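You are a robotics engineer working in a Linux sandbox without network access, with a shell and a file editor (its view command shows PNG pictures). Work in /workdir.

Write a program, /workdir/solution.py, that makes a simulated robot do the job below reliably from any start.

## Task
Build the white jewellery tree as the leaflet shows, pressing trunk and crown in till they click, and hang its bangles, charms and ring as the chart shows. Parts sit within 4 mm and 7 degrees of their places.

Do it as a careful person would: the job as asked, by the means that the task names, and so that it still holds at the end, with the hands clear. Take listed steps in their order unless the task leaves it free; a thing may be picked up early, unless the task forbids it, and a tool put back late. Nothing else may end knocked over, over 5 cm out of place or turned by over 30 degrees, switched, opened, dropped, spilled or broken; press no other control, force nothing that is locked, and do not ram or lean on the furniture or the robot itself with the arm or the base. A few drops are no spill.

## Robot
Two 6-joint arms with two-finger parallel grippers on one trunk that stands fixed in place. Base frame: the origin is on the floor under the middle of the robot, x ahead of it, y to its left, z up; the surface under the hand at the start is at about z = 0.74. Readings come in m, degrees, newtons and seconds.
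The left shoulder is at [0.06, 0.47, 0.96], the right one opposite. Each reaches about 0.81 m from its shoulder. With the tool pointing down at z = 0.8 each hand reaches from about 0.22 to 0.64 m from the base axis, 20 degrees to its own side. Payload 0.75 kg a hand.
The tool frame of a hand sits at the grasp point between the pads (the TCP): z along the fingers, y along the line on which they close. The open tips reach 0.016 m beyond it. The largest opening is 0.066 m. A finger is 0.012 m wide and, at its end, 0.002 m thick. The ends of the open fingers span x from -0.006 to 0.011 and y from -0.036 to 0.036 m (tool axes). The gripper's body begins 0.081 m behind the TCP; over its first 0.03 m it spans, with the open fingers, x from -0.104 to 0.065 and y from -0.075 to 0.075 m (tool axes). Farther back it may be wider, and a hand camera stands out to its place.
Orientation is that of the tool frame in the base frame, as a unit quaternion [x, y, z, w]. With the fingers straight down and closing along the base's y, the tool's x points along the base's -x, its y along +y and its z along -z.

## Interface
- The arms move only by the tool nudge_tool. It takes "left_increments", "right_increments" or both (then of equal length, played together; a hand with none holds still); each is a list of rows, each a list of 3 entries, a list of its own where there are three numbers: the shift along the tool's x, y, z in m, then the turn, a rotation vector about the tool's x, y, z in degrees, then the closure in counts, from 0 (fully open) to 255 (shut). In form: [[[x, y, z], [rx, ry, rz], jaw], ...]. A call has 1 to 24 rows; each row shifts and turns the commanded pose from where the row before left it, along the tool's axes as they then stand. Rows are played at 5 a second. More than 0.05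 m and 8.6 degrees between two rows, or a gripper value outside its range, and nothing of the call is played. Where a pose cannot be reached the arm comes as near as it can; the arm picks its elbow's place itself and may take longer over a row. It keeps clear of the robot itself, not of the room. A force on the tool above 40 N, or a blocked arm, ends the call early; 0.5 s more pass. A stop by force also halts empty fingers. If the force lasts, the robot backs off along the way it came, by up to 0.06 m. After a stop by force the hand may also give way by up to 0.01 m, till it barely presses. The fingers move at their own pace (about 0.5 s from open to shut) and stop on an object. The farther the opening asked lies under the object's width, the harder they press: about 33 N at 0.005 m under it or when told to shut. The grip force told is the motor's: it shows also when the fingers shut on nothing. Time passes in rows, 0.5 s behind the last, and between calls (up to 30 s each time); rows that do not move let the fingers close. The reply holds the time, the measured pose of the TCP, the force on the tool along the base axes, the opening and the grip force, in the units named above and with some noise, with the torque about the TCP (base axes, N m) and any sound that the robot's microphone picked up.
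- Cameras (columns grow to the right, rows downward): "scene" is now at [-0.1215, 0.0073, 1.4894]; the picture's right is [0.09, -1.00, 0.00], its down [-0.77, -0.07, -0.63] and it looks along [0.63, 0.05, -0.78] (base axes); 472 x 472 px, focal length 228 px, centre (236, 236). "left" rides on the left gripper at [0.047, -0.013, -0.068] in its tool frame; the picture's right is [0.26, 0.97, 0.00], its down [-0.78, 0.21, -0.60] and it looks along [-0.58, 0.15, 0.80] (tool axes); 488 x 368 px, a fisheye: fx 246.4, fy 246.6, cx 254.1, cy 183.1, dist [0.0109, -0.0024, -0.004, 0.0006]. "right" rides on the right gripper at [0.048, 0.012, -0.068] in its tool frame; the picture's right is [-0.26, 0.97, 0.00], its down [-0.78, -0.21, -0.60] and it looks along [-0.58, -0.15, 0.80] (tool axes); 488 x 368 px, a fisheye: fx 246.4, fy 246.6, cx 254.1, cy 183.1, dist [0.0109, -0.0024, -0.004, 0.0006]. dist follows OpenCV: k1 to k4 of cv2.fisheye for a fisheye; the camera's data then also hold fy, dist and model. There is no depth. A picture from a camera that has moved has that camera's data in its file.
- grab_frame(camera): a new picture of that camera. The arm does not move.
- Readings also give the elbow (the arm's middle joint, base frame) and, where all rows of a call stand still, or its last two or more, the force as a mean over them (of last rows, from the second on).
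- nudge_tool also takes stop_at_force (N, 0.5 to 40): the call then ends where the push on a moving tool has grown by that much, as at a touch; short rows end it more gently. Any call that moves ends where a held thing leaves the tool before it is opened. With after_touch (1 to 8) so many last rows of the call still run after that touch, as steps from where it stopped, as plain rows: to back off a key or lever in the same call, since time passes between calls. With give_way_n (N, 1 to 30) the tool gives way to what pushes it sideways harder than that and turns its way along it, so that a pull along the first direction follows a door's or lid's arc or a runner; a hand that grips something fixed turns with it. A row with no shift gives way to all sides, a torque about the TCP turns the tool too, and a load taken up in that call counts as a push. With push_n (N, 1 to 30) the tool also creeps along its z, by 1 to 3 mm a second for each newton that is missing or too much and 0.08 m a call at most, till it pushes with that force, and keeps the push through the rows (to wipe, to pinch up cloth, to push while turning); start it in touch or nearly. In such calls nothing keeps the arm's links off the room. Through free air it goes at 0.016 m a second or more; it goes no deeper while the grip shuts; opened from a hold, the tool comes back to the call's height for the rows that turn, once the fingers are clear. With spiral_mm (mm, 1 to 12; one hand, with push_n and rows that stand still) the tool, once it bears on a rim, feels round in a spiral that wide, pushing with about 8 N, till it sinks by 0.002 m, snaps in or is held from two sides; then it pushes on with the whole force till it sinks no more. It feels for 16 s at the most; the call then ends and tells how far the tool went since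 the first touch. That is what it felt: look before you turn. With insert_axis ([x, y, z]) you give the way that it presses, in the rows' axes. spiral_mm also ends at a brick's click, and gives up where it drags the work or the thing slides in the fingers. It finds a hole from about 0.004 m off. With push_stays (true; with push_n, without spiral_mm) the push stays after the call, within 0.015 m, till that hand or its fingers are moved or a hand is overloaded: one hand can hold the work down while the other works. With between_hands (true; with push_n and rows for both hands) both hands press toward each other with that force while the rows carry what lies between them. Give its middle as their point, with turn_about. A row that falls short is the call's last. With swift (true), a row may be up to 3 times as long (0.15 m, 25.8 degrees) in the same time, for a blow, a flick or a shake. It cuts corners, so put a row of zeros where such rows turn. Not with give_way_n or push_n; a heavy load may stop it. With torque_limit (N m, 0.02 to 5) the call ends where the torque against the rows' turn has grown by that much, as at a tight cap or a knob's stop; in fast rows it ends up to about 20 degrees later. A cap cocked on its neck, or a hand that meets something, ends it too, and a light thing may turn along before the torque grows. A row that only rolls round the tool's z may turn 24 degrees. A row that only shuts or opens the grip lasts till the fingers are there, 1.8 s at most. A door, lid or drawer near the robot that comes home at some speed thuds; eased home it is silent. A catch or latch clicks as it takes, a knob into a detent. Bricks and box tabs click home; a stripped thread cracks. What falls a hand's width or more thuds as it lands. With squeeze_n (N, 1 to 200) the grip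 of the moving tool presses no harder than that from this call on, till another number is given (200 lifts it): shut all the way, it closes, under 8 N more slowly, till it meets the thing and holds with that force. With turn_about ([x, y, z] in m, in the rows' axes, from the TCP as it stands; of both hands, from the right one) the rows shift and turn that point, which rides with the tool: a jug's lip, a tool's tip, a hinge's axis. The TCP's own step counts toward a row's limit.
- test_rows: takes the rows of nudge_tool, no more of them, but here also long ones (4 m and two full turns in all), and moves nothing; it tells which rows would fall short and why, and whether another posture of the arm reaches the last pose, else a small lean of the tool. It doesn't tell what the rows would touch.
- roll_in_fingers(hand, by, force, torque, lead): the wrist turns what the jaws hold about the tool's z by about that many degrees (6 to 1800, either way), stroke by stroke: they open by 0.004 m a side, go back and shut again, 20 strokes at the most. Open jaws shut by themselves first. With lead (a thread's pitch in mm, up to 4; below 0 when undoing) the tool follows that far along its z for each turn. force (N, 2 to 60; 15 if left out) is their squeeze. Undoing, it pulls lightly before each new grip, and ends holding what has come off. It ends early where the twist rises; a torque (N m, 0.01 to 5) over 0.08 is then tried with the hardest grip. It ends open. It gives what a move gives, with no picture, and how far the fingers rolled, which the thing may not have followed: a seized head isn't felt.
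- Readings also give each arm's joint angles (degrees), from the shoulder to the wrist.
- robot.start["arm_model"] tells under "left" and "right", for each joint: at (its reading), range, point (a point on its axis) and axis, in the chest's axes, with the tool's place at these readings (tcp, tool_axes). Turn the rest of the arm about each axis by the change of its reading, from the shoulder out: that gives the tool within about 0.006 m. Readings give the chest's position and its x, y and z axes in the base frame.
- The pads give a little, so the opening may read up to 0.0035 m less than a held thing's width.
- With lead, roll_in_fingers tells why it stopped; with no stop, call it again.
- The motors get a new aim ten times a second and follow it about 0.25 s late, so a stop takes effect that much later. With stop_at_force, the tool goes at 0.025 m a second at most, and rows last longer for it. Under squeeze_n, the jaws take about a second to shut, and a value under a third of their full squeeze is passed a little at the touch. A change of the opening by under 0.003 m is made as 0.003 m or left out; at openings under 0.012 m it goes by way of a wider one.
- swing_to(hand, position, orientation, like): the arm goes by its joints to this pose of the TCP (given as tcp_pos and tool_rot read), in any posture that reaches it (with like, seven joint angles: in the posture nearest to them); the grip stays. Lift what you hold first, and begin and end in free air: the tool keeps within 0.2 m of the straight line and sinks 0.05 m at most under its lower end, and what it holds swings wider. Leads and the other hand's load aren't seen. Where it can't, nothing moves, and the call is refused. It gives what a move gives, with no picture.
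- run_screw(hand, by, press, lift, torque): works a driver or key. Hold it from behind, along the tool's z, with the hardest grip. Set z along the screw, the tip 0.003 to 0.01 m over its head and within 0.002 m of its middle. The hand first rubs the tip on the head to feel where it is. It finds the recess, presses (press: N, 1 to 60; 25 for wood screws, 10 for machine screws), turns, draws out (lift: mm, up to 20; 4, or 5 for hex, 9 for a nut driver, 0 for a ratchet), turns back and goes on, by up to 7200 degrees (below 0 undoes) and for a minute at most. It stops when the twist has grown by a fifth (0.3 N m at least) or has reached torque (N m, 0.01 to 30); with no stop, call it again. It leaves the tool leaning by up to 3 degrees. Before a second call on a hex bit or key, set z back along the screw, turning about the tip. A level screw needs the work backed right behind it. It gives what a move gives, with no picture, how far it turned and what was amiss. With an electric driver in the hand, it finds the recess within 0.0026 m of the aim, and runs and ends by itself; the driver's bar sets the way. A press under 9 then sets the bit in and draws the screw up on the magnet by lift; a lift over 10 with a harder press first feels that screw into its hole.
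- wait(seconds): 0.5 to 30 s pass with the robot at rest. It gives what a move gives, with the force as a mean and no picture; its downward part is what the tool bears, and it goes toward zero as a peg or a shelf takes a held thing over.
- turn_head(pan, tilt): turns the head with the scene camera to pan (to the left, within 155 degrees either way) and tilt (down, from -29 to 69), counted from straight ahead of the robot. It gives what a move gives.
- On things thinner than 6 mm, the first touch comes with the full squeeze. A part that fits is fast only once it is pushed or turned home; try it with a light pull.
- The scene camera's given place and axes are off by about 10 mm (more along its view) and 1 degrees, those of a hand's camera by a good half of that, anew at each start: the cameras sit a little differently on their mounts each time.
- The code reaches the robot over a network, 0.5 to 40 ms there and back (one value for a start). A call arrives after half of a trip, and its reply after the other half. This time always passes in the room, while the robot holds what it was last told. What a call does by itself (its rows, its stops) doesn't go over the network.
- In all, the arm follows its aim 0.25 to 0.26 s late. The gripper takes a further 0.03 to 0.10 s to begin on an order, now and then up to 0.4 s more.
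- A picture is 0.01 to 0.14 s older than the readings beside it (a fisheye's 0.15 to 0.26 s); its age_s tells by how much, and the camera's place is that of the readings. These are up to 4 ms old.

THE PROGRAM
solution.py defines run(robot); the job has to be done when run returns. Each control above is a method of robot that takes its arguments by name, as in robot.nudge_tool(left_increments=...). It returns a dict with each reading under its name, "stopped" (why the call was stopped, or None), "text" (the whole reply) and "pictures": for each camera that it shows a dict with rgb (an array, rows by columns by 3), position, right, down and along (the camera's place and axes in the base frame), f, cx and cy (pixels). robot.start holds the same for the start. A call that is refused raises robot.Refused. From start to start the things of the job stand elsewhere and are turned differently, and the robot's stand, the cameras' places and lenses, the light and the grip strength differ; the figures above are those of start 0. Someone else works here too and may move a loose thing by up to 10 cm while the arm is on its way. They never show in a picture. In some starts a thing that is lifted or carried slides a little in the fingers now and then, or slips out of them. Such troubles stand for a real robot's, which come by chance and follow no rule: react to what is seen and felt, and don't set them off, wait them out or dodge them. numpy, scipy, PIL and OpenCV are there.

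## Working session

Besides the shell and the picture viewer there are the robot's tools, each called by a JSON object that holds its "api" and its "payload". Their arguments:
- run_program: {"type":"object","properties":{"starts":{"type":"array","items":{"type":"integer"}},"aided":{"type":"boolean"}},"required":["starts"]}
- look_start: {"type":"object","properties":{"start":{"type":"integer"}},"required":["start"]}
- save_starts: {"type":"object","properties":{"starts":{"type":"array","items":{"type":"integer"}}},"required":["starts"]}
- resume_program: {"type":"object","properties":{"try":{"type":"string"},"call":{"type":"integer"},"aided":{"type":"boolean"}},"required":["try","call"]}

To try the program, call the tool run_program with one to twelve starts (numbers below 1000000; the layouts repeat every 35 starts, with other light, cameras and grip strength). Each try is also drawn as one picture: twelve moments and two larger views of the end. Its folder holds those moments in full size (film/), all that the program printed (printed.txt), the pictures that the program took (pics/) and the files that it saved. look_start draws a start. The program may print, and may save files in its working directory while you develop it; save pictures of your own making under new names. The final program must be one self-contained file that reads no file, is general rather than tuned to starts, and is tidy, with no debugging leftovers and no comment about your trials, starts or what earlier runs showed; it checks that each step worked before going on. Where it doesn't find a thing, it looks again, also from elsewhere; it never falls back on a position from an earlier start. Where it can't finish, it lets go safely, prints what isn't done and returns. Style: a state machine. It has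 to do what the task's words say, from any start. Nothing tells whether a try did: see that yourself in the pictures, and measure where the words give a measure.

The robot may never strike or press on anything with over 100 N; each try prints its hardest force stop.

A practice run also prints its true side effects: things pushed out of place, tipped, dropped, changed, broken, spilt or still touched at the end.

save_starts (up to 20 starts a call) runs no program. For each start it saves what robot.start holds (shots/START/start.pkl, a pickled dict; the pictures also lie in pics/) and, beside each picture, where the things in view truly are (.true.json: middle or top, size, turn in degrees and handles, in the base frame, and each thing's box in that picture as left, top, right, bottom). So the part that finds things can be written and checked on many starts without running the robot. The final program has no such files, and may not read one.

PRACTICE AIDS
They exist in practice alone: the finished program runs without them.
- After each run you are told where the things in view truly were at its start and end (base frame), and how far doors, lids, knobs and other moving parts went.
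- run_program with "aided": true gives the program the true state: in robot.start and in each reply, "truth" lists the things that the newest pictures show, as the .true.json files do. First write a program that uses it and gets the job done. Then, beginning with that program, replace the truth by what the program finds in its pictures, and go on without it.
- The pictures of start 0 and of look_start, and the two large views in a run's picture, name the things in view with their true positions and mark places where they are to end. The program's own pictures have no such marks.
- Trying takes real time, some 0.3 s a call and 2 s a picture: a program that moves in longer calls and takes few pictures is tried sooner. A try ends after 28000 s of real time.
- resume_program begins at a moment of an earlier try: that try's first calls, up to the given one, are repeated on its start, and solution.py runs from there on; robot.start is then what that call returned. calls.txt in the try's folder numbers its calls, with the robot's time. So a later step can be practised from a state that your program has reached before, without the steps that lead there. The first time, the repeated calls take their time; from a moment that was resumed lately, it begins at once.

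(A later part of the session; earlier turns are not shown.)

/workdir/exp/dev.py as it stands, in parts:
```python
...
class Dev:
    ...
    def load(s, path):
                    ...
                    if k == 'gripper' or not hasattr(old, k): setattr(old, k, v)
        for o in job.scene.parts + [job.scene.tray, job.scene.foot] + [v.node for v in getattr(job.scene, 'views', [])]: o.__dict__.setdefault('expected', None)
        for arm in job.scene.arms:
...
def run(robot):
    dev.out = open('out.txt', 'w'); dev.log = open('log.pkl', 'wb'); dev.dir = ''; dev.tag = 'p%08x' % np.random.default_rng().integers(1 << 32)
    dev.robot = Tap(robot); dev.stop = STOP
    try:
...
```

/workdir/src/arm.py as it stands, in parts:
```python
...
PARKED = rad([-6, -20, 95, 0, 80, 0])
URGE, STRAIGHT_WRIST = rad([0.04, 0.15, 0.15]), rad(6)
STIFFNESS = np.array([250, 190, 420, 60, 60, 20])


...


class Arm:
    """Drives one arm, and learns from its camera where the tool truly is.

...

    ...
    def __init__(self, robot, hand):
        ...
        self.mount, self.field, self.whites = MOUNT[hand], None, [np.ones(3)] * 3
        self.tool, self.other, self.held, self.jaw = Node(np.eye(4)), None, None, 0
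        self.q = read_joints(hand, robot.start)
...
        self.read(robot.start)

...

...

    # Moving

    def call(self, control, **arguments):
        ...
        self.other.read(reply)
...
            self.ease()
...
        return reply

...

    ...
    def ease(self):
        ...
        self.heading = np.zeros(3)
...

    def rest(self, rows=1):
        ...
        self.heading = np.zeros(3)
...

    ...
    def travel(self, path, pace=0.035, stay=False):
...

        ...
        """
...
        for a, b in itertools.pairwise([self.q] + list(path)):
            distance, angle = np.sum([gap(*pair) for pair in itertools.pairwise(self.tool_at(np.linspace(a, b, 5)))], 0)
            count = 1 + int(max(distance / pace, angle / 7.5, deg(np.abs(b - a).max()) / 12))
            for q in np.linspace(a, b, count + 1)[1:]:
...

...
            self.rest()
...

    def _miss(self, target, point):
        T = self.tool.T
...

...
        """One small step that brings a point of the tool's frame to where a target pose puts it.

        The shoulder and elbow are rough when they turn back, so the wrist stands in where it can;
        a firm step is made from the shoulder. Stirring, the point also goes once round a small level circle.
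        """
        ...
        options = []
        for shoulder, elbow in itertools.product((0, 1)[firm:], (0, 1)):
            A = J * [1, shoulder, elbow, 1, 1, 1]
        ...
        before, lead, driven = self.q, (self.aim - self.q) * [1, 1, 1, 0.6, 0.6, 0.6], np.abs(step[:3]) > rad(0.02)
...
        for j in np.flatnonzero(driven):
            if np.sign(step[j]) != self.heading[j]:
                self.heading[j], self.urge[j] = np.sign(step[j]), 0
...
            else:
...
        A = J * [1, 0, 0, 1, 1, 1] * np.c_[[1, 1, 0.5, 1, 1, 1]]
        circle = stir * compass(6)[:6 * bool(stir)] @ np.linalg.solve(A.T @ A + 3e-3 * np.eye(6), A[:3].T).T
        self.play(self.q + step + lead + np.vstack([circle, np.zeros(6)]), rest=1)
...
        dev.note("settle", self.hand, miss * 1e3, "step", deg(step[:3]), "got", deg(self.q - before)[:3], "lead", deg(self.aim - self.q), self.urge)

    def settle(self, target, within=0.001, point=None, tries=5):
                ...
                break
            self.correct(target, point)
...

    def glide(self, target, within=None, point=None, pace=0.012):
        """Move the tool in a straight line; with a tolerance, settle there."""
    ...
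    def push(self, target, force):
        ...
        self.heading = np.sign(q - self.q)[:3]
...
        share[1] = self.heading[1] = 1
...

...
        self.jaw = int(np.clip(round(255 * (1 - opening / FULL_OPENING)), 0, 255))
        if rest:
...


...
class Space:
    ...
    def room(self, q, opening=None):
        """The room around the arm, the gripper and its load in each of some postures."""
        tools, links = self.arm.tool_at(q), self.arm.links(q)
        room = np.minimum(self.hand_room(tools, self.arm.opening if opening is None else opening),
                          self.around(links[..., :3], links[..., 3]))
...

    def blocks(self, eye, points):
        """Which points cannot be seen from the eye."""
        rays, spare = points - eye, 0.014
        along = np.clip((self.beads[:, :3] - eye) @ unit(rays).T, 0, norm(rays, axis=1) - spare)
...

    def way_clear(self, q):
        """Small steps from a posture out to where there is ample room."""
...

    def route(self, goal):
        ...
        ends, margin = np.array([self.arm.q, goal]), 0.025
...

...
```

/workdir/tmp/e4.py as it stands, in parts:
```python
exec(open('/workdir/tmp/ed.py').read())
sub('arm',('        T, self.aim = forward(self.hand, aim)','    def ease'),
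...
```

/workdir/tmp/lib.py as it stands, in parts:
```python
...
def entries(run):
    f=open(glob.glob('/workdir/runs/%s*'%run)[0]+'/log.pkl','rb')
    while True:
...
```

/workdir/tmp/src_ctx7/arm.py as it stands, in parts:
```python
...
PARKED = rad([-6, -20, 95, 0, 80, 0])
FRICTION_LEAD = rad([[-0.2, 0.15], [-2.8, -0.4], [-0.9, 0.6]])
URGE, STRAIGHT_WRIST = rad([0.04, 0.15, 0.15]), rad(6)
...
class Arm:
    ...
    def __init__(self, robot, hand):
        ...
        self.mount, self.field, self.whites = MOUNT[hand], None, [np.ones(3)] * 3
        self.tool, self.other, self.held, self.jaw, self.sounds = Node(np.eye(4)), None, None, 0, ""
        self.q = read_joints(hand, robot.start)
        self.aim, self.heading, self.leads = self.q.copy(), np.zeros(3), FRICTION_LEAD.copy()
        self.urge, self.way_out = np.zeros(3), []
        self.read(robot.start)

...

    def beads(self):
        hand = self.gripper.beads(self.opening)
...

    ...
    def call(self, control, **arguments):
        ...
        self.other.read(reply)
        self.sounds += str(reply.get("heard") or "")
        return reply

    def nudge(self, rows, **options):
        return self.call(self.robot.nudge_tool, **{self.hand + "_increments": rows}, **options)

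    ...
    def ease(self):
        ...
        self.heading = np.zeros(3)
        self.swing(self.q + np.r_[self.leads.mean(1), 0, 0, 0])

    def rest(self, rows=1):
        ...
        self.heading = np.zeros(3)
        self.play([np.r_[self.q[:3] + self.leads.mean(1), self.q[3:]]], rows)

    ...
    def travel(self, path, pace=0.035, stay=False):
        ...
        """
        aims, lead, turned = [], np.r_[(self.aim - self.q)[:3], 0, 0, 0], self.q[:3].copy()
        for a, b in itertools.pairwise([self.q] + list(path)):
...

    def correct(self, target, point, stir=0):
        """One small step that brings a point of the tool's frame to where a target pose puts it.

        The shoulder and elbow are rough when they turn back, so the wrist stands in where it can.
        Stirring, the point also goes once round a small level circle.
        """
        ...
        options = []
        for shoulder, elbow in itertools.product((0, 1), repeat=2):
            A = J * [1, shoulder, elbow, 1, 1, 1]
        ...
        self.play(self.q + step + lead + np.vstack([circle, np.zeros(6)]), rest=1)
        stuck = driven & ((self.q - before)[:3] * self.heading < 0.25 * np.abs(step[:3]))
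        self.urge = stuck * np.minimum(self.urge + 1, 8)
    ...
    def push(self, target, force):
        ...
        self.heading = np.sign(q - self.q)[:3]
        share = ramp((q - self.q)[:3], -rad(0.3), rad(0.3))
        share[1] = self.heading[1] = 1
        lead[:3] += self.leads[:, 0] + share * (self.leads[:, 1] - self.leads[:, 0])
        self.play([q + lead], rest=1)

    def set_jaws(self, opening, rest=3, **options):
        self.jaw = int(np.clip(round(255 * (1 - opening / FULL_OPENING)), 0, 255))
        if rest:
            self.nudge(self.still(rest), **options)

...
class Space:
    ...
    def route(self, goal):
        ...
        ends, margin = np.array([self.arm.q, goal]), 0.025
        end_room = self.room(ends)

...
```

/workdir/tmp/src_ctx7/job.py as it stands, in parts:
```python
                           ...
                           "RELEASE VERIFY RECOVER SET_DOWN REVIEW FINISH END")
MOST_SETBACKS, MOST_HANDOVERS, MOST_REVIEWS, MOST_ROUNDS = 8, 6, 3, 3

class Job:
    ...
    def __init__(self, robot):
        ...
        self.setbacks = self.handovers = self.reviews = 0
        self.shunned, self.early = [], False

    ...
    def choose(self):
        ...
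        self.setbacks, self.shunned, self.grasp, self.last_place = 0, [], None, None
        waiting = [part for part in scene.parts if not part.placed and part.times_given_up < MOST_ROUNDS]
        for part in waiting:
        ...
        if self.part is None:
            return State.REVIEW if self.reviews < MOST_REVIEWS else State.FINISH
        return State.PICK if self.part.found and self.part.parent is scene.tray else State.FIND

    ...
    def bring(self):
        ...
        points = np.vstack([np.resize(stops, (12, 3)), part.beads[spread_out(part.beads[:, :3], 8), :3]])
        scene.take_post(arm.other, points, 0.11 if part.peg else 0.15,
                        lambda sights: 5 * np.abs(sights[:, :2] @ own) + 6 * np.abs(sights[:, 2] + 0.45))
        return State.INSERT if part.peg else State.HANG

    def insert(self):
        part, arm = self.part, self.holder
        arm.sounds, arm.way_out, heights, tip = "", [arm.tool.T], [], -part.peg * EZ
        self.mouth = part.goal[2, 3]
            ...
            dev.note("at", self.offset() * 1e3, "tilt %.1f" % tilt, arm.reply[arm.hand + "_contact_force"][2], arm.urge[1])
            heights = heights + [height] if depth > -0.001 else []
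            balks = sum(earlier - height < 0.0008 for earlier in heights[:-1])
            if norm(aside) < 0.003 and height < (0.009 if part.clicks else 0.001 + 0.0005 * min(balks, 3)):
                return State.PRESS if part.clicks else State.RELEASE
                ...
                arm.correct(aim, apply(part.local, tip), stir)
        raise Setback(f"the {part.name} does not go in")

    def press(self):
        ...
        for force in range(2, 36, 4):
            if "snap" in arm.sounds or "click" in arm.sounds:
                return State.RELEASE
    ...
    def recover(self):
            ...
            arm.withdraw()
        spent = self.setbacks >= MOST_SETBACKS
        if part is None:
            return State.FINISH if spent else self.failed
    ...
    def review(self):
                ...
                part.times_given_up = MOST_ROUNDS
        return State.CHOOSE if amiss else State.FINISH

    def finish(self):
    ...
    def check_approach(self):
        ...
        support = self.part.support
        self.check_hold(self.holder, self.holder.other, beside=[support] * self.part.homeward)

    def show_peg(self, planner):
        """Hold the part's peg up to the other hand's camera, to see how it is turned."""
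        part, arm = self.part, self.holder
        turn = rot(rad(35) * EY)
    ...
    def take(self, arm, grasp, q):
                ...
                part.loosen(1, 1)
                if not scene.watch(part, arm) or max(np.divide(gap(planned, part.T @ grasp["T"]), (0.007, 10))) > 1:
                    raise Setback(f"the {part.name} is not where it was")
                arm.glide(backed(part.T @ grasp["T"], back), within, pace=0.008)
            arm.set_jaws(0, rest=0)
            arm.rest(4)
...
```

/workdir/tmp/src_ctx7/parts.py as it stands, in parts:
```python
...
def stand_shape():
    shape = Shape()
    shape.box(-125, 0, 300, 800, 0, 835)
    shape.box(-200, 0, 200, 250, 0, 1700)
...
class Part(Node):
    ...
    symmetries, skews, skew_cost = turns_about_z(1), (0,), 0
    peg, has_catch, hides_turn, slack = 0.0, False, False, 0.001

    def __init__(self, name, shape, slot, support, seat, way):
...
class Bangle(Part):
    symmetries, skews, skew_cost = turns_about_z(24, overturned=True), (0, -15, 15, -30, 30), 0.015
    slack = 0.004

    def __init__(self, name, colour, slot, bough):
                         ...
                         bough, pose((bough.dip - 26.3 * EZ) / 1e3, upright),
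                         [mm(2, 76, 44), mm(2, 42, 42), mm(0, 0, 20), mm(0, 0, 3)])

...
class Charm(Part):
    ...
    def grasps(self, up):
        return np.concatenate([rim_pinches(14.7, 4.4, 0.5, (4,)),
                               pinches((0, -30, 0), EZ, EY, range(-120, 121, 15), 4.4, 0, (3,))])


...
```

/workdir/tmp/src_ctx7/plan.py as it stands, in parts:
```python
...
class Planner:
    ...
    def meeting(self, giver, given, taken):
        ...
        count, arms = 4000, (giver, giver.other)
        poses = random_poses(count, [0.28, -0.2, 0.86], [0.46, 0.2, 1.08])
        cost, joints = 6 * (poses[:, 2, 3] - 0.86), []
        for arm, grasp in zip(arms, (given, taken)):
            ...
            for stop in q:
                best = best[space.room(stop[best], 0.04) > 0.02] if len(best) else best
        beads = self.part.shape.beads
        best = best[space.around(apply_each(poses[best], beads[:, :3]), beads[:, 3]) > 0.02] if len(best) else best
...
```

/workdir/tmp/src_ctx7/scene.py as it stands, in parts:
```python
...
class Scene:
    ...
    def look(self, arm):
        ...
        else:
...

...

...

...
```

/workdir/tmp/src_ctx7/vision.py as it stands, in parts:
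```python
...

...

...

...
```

```bash
cd /workdir; sed -n '/^class Node/,/^def hidden/p' src/shapes.py; cat > tmp/e1.py <<'E'
exec(open('tmp/ed.py').read())
sub('arm',
('FRICTION_LEAD =','class Arm:'),'''URGE, STRAIGHT_WRIST = rad([0.04, 0.15, 0.15]), rad(6)
STIFFNESS = np.array([250, 190, 420, 60, 60, 20])


def friction_lead(q, heading=0):
    """How far the aims of the three big joints have to lead them: they sag and drag the more, the more they bear."""
    fore = q[1] + q[2]
    reach = np.sin(q[1] + UPPER_LEAN), np.sin(fore), np.sin(fore) * np.cos(q[4]) + np.cos(fore) * np.sin(q[4]) * np.cos(q[3])
    load = np.array([[0, 0, 0], [0.52, 0.36, 0.12], [0, 0.75, 0.25]]) @ reach
    sag, drag = load * [0, 1.81, 0.49] + [0, 0.13, 0], np.abs(load) * [0, 1.12, 0.27] + [0.15, 0.38, 0.3]
    return rad(np.r_[heading * drag - sag, 0, 0, 0])


''',
'''        self.tool, self.other, self.held, self.jaw, self.sounds = Node(np.eye(4)), None, None, 0, ""
''','''        self.tool, self.other, self.held, self.jaw = Node(np.eye(4)), None, None, 0
''',
'''        self.aim, self.heading, self.leads = self.q.copy(), np.zeros(3), FRICTION_LEAD.copy()
        self.urge, self.way_out = np.zeros(3), []
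''','''        self.aim, self.heading, self.urge, self.way_out = self.q.copy(), np.zeros(3), np.zeros(3), []
        self.heard_click = self.heard_fall = False
''',
('    def beads(self):','    # Moving'),'''    def beads(self, q=None):
        q, hand = self.q if q is None else q, self.gripper.beads(self.opening)
        return np.vstack([np.c_[apply(self.tool_at(q), hand[:, :3]), hand[:, 3] + 0.002], self.links(q)])

''',
'''        self.sounds += str(reply.get("heard") or "")
''','''        sounds = str(reply.get("heard"))
        self.heard_click |= "snap" in sounds or "click" in sounds
        if "thud" in sounds:
            self.heard_fall = True
            self.ease()
            raise Setback("something has fallen")
''',
'self.swing(self.q + np.r_[self.leads.mean(1), 0, 0, 0])','self.swing(self.q + friction_lead(self.q))',
'self.play([np.r_[self.q[:3] + self.leads.mean(1), self.q[3:]]], rows)','self.play([self.q + friction_lead(self.q)], rows)',
('        aims, lead, turned = [], np','    def _miss'),'''        aims, last, turned = [], self.q, self.q[:3]
        for a, b in itertools.pairwise([self.q] + list(path)):
            distance, angle = np.sum([gap(*pair) for pair in itertools.pairwise(self.tool_at(np.linspace(a, b, 5)))], 0)
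            count = 1 + int(max(distance / pace, angle / 7.5, deg(np.abs(b - a).max()) / 12))
            for q in np.linspace(a, b, count + 1)[1:]:
                moved = np.abs(q[:3] - turned) > rad(0.1)
                heading = np.where(moved, np.sign(q[:3] - turned), self.heading)
                if heading[1] != self.heading[1] and not stay:
                    aims.append(last + friction_lead(last, 0.7 * heading))
                aims.append(q + friction_lead(q, heading))
                self.heading, turned, last = heading, np.where(moved, q[:3], turned), q
        self.urge, self.heading = np.zeros(3), self.heading * (not stay)
        self.play(aims + [aims[-1], last + friction_lead(last)] * stay, rest=1 + stay)
        dev.note("stay" if stay else "travel", self.hand, deg(q), deg(self.q - q), heading, deg(aims[-1] - q)[:3], "miss %.1f" % (1e3 * gap(self.tool_at(last), self.tool.T)[0]))
        self._expect(gap(self.tool_at(last), self.tool.T)[0] < (0.02 if stay else 0.01))

    def _expect(self, arrived):
        if not arrived:
            self.rest()
            raise Setback(f"the {self.hand} arm is held up")

''',
'def correct(self, target, point, stir=0):','def correct(self, target, point, stir=0, firm=False):',
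'''so the wrist stands in where it can.
        Stirring,''','''so the wrist stands in where it can;
        a firm step is made from the shoulder. Stirring,''',
'itertools.product((0, 1), repeat=2):','itertools.product((0, 1)[firm:], (0, 1)):',
('        for j in np.flatnonzero(driven):\n            usual','        A = J * [1, 0, 0'),'''        usual = friction_lead(self.q, np.sign(step[:3]))
        for j in np.flatnonzero(driven):
            if np.sign(step[j]) != self.heading[j]:
                self.heading[j], self.urge[j] = np.sign(step[j]), 0
                lead[j] += 0.85 * (usual[j] - lead[j])
            else:
                lead[j] = usual[j] + self.heading[j] * self.urge[j] * URGE[j]
''',
('        stuck = driven &','        dev.note("settle"'),'''        progress = (self.q - before)[:3] * self.heading / (np.abs(step[:3]) + 1e-9)
        self.urge = np.clip(self.urge + driven * ((progress < 0.3) - 3 * (progress > 0.7)), 0, 8)
''',
'''                break
            self.correct(target, point)
''','''                break
            self.correct(target, point)
        self._expect(norm(self._miss(target, point)[:3]) < within + 0.004)
''',
'''        share = ramp((q - self.q)[:3], -rad(0.3), rad(0.3))
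        share[1] = self.heading[1] = 1
        lead[:3] += self.leads[:, 0] + share * (self.leads[:, 1] - self.leads[:, 0])
        self.play([q + lead], rest=1)
''','''        share = np.clip((q - self.q)[:3] / rad(0.3), -1, 1)
        share[1] = self.heading[1] = 1
        self.play([q + lead + friction_lead(q, share)], rest=1)
''',
'''    def set_jaws(self, opening, rest=3, **options):''','''    def set_jaws(self, opening, rest=3):''',
'self.nudge(self.still(rest), **options)','self.nudge(self.still(rest))',
'''    def nudge(self, rows, **options):
        return self.call(self.robot.nudge_tool, **{self.hand + "_increments": rows}, **options)''','''    def nudge(self, rows):
        return self.call(self.robot.nudge_tool, **{self.hand + "_increments": rows})''',
'end_room = self.room(ends)','end_room = np.maximum(self.room(ends), 0)',
)
E
python3 tmp/e1.py
```

```text
class Node:
    """A frame whose pose in its parent is known to within a covariance; it may carry a shape.

    A fit is drawn toward the expected pose, where one is given, else toward the present one.
    """

    def __init__(self, local, shape=None, parent=None):
        self.local, self.shape, self.parent = local.copy(), shape, parent
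        self.cov = self.expected = None

    @property
    def T(self):
        return self.local if self.parent is None else self.parent.T @ self.local

    @property
    def beads(self):
        return np.c_[apply(self.T, self.shape.beads[:, :3]), self.shape.beads[:, 3]]

    @property
    def middle(self):
        return apply(self.T, self.shape.beads[:, :3].mean(0))

    def doubt(self, mm, degrees):
        self.cov = np.diag(np.r_[np.ones(3) * mm / 1e3, rad(np.ones(3) * degrees)] ** 2 + 1e-12)
        return self

    def loosen(self, mm, degrees, about=None):
        """Add to the doubt a shift along, and a turn about, the axes of some pose."""
        about = pose(self.shape.beads[:, :3].mean(0)) if about is None else inv(self.T) @ about
        R = about[:3, :3]
        spread = np.block([[R, cross(about[:3, 3], R.T).T], [0 * R, R]]) * np.r_[np.ones(3) * mm / 1e3, rad(np.ones(3) * degrees)]
        self.cov = self.cov + spread @ spread.T

    def attach(self, parent):
        self.local = self.T if parent is None else inv(parent.T) @ self.T
        self.parent = parent

    def lineage(self):
        return [self] + (self.parent.lineage() if self.parent else [])


def hidden(eye, points, bodies, shrink=0.0004):
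```

```bash
cd /workdir; cat > tmp/e2.py <<'E'
exec(open('tmp/ed.py').read())
sub('shapes','''        self.cov = self.expected = None

''','''        self.cov, self.expected, self.missed = None, None, False

''','''else toward the present one.
''','''else toward the present one.
    It is missed when the latest pictures should have shown it well and did not.
''')
sub('arm',('        rays, spare = points - eye','    def way_clear'),'''        rays, centres = points - eye, self.beads[:, :3] - eye
        ahead = centres @ unit(rays).T
        along = np.clip(ahead, 0, norm(rays, axis=1) - 0.014)
        hit = along * (2 * ahead - along) > np.c_[dot(centres, centres) - (self.beads[:, 3] + 0.003) ** 2]
        return hit.any(0) | (self.from_boxes(eye + np.linspace(0.1, 0.95, 18)[:, None, None] * rays) < 0).any(0)

''',
'''        tools, links = self.arm.tool_at(q), self.arm.links(q)
''','''        if not len(q):
            return np.zeros(0)
        tools, links = self.arm.tool_at(q), self.arm.links(q)
''')
sub('scene',
'''            arm.learn(view.node)
            self.misfits //= 2
''','''            arm.learn(view.node)
            self.misfits = self.misfits + 1 if self.foot.missed else self.misfits // 2
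''',
('    def vantage(','        tools = random_poses'),'''    def vantage(self, arm, points, distance, dislike, height=0.0, coming=()):
        """A posture in free air from which the hand's camera sees some points, or None.

        It keeps well clear of the other arm's coming postures, and looks past the first of them.
        """
        count, target = 3000, points.mean(0)
''',
('        best = np.argsort(cost)[:min(120','    def take_post'),'''        spaces = [self.space(arm)] + [Space(arm, arm.other.beads(each), []) for each in coming]
        best, least = None, np.inf
        for rank, some in enumerate(np.argsort(cost)[:600].reshape(15, -1)):
            some = some[cost[some] < least - 0.25 * rank]
            for space, margin in zip(spaces, [0.022] + [0.029] * len(coming)):
                some = some[space.room(q[some], FULL_OPENING) > margin]
            for k in some:
                seen = arm.field.shows(arm.field.pixels(apply(inv(tools[k] @ arm.mount), points)), 1.0)
                seen &= ~np.any([space.blocks(eyes[k], points) for space in spaces[:2]], 0)
                total = cost[k] + (25 if len(coming) else 10) * np.mean(~seen)
                best, least = (q[k], total) if total < least else (best, least)
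        dev.note("vantage", arm.hand, "%.1f" % least)
        return best

''',
'self.bodies(), 0.3, 8, starts, stray=4)','self.bodies(), part.least_share, 8, starts, stray=4)',
'''share, cov, [each.local for each in free]))
            dev.tried = (dev.tried if len(results) > 1 else []) + [(results[-1][0], fitted, weight, scale)]
''','''share, fitted, cov, [each.local for each in free]))
''',
('    merit, share, cov, poses = max','    if merit <= least'),'''    merit, share, fitted, cov, poses = max(results, key=lambda result: result[0])
    dev.note("locate", getattr(node, "name", "camera"), "blur %.1f share %.2f w %.0f" % (blur, share, agreement(fitted, node if node.shape else None)[1]), merit > least_share, "STRAY from %.2f" % results[0][1] if merit < share else "", twist(inv(saved[0]) @ poses[0]) * U, np.sqrt(np.diag(cov))[:6] * U, "|", *["%.2f/%.0f" % agreement(fitted, b) for b in dict.fromkeys(b for _, b in pairs) if b is not node])
    dev.show(list(dict.fromkeys(v for v, _ in pairs))[-2:], fitted, getattr(node, "name", "camera"))
    for _, body in pairs:
        borne_out, weight = agreement(fitted, body)
        body.missed = weight > 25 and borne_out < 0.2
''')
sub('vision',('def filling','def direction_bins'),'',
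'''        best, self.filled = np.argsort(-merit, axis=1)[:, :most], fitting[:, fitting.shape[1] // 2]
''','''        best = np.argsort(-merit, axis=1)[:, :most]
''','PURPLE: (312, 22, 0.35)','PURPLE: (316, 22, 0.3)')
sub('plan','''                best = best[space.room(stop[best], 0.04) > 0.02] if len(best) else best
''','''                best = best[space.room(stop[best], 0.04) > 0.02]
''')
sub('parts','''    peg, has_catch, hides_turn, slack = 0.0, False, False, 0.001
''','''    peg, has_catch, hides_turn, slack, least_share = 0.0, False, False, 0.001, 0.3
''','''    slack = 0.004
''','''    slack, least_share = 0.004, 0.19
''',
'''                               pinches((0, -30, 0), EZ, EY, range(-120, 121, 15), 4.4, 0, (3,))])''',
'''                               pinches((0, -30, 0), EZ, EY, range(-120, 121, 15), 4.4, 0, (3,))]
                              + [pinches((0, -25, 0), EX, face, (-6, 0, 6), 29, 5, (0.9,)) for face in (EZ, -EZ)])''',
'shape.box(-125, 0, 300, 800, 0, 835)','shape.box(-125, 0, 305, 800, 0, 845)')
E
python3 tmp/e2.py; grep -n "filled\|filling\|dev.best" src/*.py exp/*.py
```

```text
(no output)
```

```bash
cd /workdir; cat > tmp/e3.py <<'E'
exec(open('tmp/ed.py').read())
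sub('job',
'MOST_REVIEWS, MOST_ROUNDS = 8, 6, 3, 3','MOST_REVIEWS, MOST_ROUNDS = 8, 6, 8, 3',
'self.shunned, self.early = [], False','self.shunned, self.early, self.shaken, self.reviewed = [], False, False, False',
'''        waiting = [part for part in scene.parts if not part.placed and''','''        if self.shaken and self.reviews < MOST_REVIEWS:
            self.part = None
            return State.REVIEW
        waiting = [part for part in scene.parts if not part.placed and''',
'''            return State.REVIEW if self.reviews < MOST_REVIEWS else State.FINISH
''','''            return State.FINISH if self.reviewed or self.reviews >= MOST_REVIEWS else State.REVIEW
        self.reviewed = False
''',
'''        scene.take_post(arm.other, points, 0.11 if part.peg else 0.15,
                        lambda sights: 5 * np.abs(sights[:, :2] @ own) + 6 * np.abs(sights[:, 2] + 0.45))
''','''        tools = [self.tool_for(offset) for a, b in itertools.pairwise(part.way[::-1]) for offset in (a, (a + b) / 2)]
        coming = arm.follow(tools + [backed(tools[0], back) for back in (STANDOFF / 2, STANDOFF)])
        scene.take_post(arm.other, points, 0.11 if part.peg else 0.15,
                        lambda sights: 5 * np.abs(sights[:, :2] @ own) + 6 * np.abs(sights[:, 2] + 0.45), 0, coming)
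''',
'arm.sounds, arm.way_out, heights, tip = "", [','arm.heard_click, arm.way_out, heights, tip = False, [',
'''            heights = heights + [height] if depth > -0.001 else []
            balks = sum(earlier - height < 0.0008 for earlier in heights[:-1])
''','''            balks = sum(earlier - height < 0.0008 for earlier in heights)
''',
('''            else:
                stir =''','        raise Setback(f"the {part.name} does not go in'),'''                heights = []
                continue
            if depth < 0.003:
                aim = self.tool_for((height - 0.002) * EZ, (0, 0, 0, 3, -3, 6, -6)[balks])
            else:
                aim = shifted(blend(arm.tool.T, self.tool_for(height * EZ), 0.5), -0.003 * EZ)
            stir = (0.0013 + 0.0003 * min(balks, 3)) * (0.0002 < depth < 0.003 or balks > 0)
            arm.correct(aim, apply(part.local, tip), stir, firm=bool(depth > 0.001 or balks))
            heights += [height] * bool(depth > -0.0025)
''',
'if "snap" in arm.sounds or "click" in arm.sounds:','if arm.heard_click:',
'''        spent = self.setbacks >= MOST_SETBACKS
''','''            if arm.heard_fall:
                arm.heard_fall, self.shaken, scene.misfits = False, True, 3
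        spent = self.setbacks >= MOST_SETBACKS
''',
'''        return State.CHOOSE if amiss else State.FINISH
''','''        self.shaken, self.reviewed = False, True
        return State.CHOOSE
''',
'''beside=[support] * self.part.homeward)
''','''beside=[support] * self.part.homeward)
        if support.missed and self.part.homeward:
            self.scene.misfits += 2
            raise Setback(f"the place of the {self.part.name} is not seen")
''',
'''                if not scene.watch(part, arm) or max(np.divide(gap(planned, part.T @ grasp["T"]), (0.007, 10))) > 1:
                    raise Setback(f"the {part.name} is not where it was")
                arm.glide(backed(part.T @ grasp["T"], back), within, pace=0.008)
''','''                seen, target = scene.watch(part, arm), part.T @ grasp["T"]
                roomy = scene.space(arm, part).hand_room(target[None], arm.opening)[0] > 0.005
                if not seen or max(np.divide(gap(planned, target), (0.02, 20) if roomy else (0.007, 10))) > 1:
                    raise Setback(f"the {part.name} is not where it was")
                arm.glide(backed(target, back), within, pace=0.008)
''')
sub('parts','[mm(2, 76, 44), mm(2, 42, 42),','[mm(2, 76, 49), mm(2, 44, 47),')
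sub('plan','''        poses = random_poses(count, [0.28, -0.2, 0.86], [0.46, 0.2, 1.08])
''','''        middle = self.scene.tray.T[0, 3]
        poses = random_poses(count, [middle - 0.17, -0.2, 0.86], [middle, 0.2, 1.08])
''')
sub('scene','''        """Bring a hand to a vantage and open it; says whether there was one."""
        goal = self.vantage(arm, *wishes)
        if goal is not None:
            self.move(arm, goal)
            if arm.jaw:
                arm.set_jaws(FULL_OPENING)
''','''        """Bring a hand to a vantage and open it; says whether there was one. Without one the arm is parked."""
        goal = self.vantage(arm, *wishes)
        self.move(arm, PARKED if goal is None else goal)
        if arm.jaw:
            arm.set_jaws(FULL_OPENING)
''')
E
python3 tmp/e3.py; sed -i "s/o.__dict__.setdefault('expected', None)/o.__dict__.setdefault('expected', None); o.__dict__.setdefault('missed', False)/" exp/dev.py; cat tmp/t2.py | head -20; export OMP_NUM_THREADS=1 OPENBLAS_NUM_THREADS=1; /usr/bin/time -v python3 tmp/t2.py 28 2>&1 | grep -E "FOUND|Maximum res|Elapsed|Error|error" || python3 - <<'E'
import resource,subprocess
subprocess.run('python3 tmp/t2.py 28 | grep FOUND',shell=True);print(resource.getrusage(resource.RUSAGE_CHILDREN).ru_maxrss/1e3)
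E
head -22 src/kin.py
```

```text
exec(open('tmp/lib.py').read())
dev.show=lambda *a:0;ims=[];VV=[]
for s in sys.argv[1:]:
    job=dev.replay('019_start'+s,999);sc=job.scene;views=job.views
    dev.out=open('tmp/h%s.txt'%s,'w');t=time.time()
    for p in sc.parts: p.found=False
    for g,size in zip(sc.signs,SIGNS): g.shape=sign_shape(*size);g.local[2,3]=.744;refit(sc,views,g.doubt([20,12,0],[0,0,7]))
    dev.volumes=[]
    for p in sc.parts:
        if p.slot is not None:
            p.parent,p.local=sc.tray,p.slot;p.doubt(1,2);p.found=refit(sc,views,p);
    print(s,' '.join('%.2f'%p.found for p in sc.parts),'t %.1f'%(time.time()-t))
    hunt(sc,views,sc.tray.T[:3,3]+WORKTOP)
    print('t %.1f'%(time.time()-t),[p.name for p in sc.parts if not p.found])
    pickle.dump({p.name:inv(sc.tray.T)@p.T for p in sc.parts if p.found and p.parent is None}|{'signs':[inv(sc.tray.T)@g.T for g in sc.signs]},open('tmp/poses%s.pkl'%s,'wb'))
    VV+=[cv2.resize(np.dstack([np.uint8(255*v.T[::-1,::-1])]*3),None,fx=2,fy=2) for v in dev.volumes[:1]]
    for p in sc.parts[:4]+sc.parts[10:12]:
        v=max(views,key=lambda v:v.sees(p.beads[:,:3],.6).mean()**3/norm(p.middle-v.eye))
        o=Outline(v,p,[p]);im=draw(v,[o.find_edges(3)] if len(o.uv) else [],3)
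        im=cv2.getRectSubPix(im,(330,300),tuple(3*v.project(p.middle)));cv2.putText(im,'%s %s %d'%(s,p.name,p.found>0),(3,20),0,.6,(0,255,255),2);ims.append(im)
852.924
import enum
import functools
import itertools
import math

import cv2
import numpy as np
from scipy import ndimage
from scipy.spatial import ConvexHull, cKDTree
from scipy.spatial.transform import Rotation

# ---------------------------------------------------------------- geometry

EX, EY, EZ = np.eye(3)
rad, deg = np.radians, np.degrees
norm = np.linalg.norm
random = np.random.default_rng(1)


def unit(v):
    v = np.asarray(v, float)
    return v / (norm(v, axis=-1, keepdims=True) + 1e-12)
```

```bash
cd /workdir; export OMP_NUM_THREADS=1 OPENBLAS_NUM_THREADS=1; cat > tmp/smoke.py <<'E'
exec(open('tmp/lib.py').read())
dev.show=lambda *a:0;dev.out=open('tmp/h.txt','w')
run=sys.argv[1];seen={};d=glob.glob('runs/%s*'%run)[0];last={}
for l in open(d+'/out.txt'):
    w=l.split()
    if '=====' in w: last[int(w[0])]=w[3]
for n,s in last.items(): seen.setdefault(s,[]).append(n)
for s,ns in seen.items():
    for n in sorted({ns[0],ns[len(ns)//2],ns[-1]}):
        job=dev.replay(run,n);t=time.time()
        try: r=getattr(job,job.state.name.lower())()
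        except (Setback,Replay.End) as e: r=str(e)[:40]
        except Exception: r=traceback.format_exc()[-600:]
        print(s,n,r,'%.1f'%(time.time()-t),end=' | ')
    print()
E
python3 tmp/smoke.py 022_start45; grep vantage tmp/h.txt | awk '{printf "%s ",$5}'; python3 -m pyflakes --version 2>&1 | head -1
```

```text
BEGIN 0 State.SURVEY 3.1 | 
SURVEY 19 State.CHOOSE 15.5 | 
FIND 57 State.PICK 0.7 | FIND 302 diverged at 313: grab_frame for swing_to 1.0 | FIND 1252 diverged at 1293: grab_frame for nudge_t 5.4 | 
PICK 66 State.DRAW 2.1 | PICK 825 State.DRAW 4.9 | PICK 1403 State.DRAW 1.0 | 
DRAW 77 State.INSPECT 0.0 | DRAW 759 State.INSPECT 0.1 | DRAW 1413 State.INSPECT 0.1 | 
INSPECT 79 State.HAND_OVER 0.2 | INSPECT 785 State.BRING 0.3 | INSPECT 1415 State.BRING 0.2 | 
HAND_OVER 80 State.INSPECT 0.8 | HAND_OVER 768 State.INSPECT 1.3 | HAND_OVER 1348 the right arm has not followed its path 0.5 | 
BRING 94 State.INSERT 0.5 | BRING 852 diverged at 857: grab_frame for nudge_to 0.7 | BRING 1416 diverged at 1421: grab_frame for swing_t 0.5 | 
INSERT 102 State.PRESS 0.7 | INSERT 518 State.RELEASE 5.7 | INSERT 856 State.RELEASE 1.8 | 
PRESS 122 State.RELEASE 0.0 | PRESS 227 State.RELEASE 0.0 | PRESS 293 State.RELEASE 0.0 | 
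RELEASE 125 State.VERIFY 0.0 | RELEASE 819 State.VERIFY 0.1 | RELEASE 1445 State.VERIFY 0.1 | 
VERIFY 129 State.CHOOSE 0.3 | VERIFY 823 State.CHOOSE 0.4 | VERIFY 1449 State.CHOOSE 0.4 | 
HANG 400 State.RELEASE 0.4 | HANG 1157 diverged at 1160: grab_frame for nudge_t 0.5 | HANG 1420 State.RELEASE 1.5 | 
RECOVER 913 State.FIND 0.1 | RECOVER 1166 State.INSPECT 0.1 | 
REVIEW 1451 diverged at 1459: grab_frame for swing_t 0.8 | 
FINISH 1466 State.END 0.2 | 
2.5 1.7 2.5 1.7 3.0 5.7 3.0 1.3 2.8 3.4 1.3 2.1 2.0 2.5 4.8 2.5 2.5 4.1 4.1 7.4 5.6 5.4 7.6 3.3 4.8 2.8 6.0 3.3 5.5 2.2 8.6 5.3 8.0 3.0 5.2 1.1 4.7 4.1 4.3 11.3 18.8 11.1 0.8 1.2 -0.2 
python3.13: No module named pyflakes
```

```bash
cd /workdir; grep "locate.*True" tmp/h.txt | python3 -c "
import sys,numpy as np
F=[];S=[]
for l in sys.stdin:
    v=[tuple(map(float,x.split('/'))) for x in l.split('|')[1].split()]
    if 'camera' in l: F+=[s for s,w in v[1:2] if w>25]
    else: S+=[s for s,w in v if w>25]
print(len(F),np.sort(F)[:8],len(S),np.sort(S)[:8])"; rm -rf runs/00[1-46-9]_* runs/01[0-3]_* runs/016_* runs/017_*; sed -i 's/^    dev.robot = Tap(robot); dev.stop = STOP/    dev.robot = Tap(robot); dev.stop = STOP; cv2.setNumThreads(1)/' exp/dev.py; ./mk.py "stop=any(p.times_given_up>1 for p in job.scene.parts) or dev.clock>2700"
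```

```text
99 [0.64 0.65 0.68 0.69 0.7  0.7  0.72 0.72] 37 [0.56 0.58 0.6  0.61 0.61 0.63 0.64 0.66]
2792 lines
```

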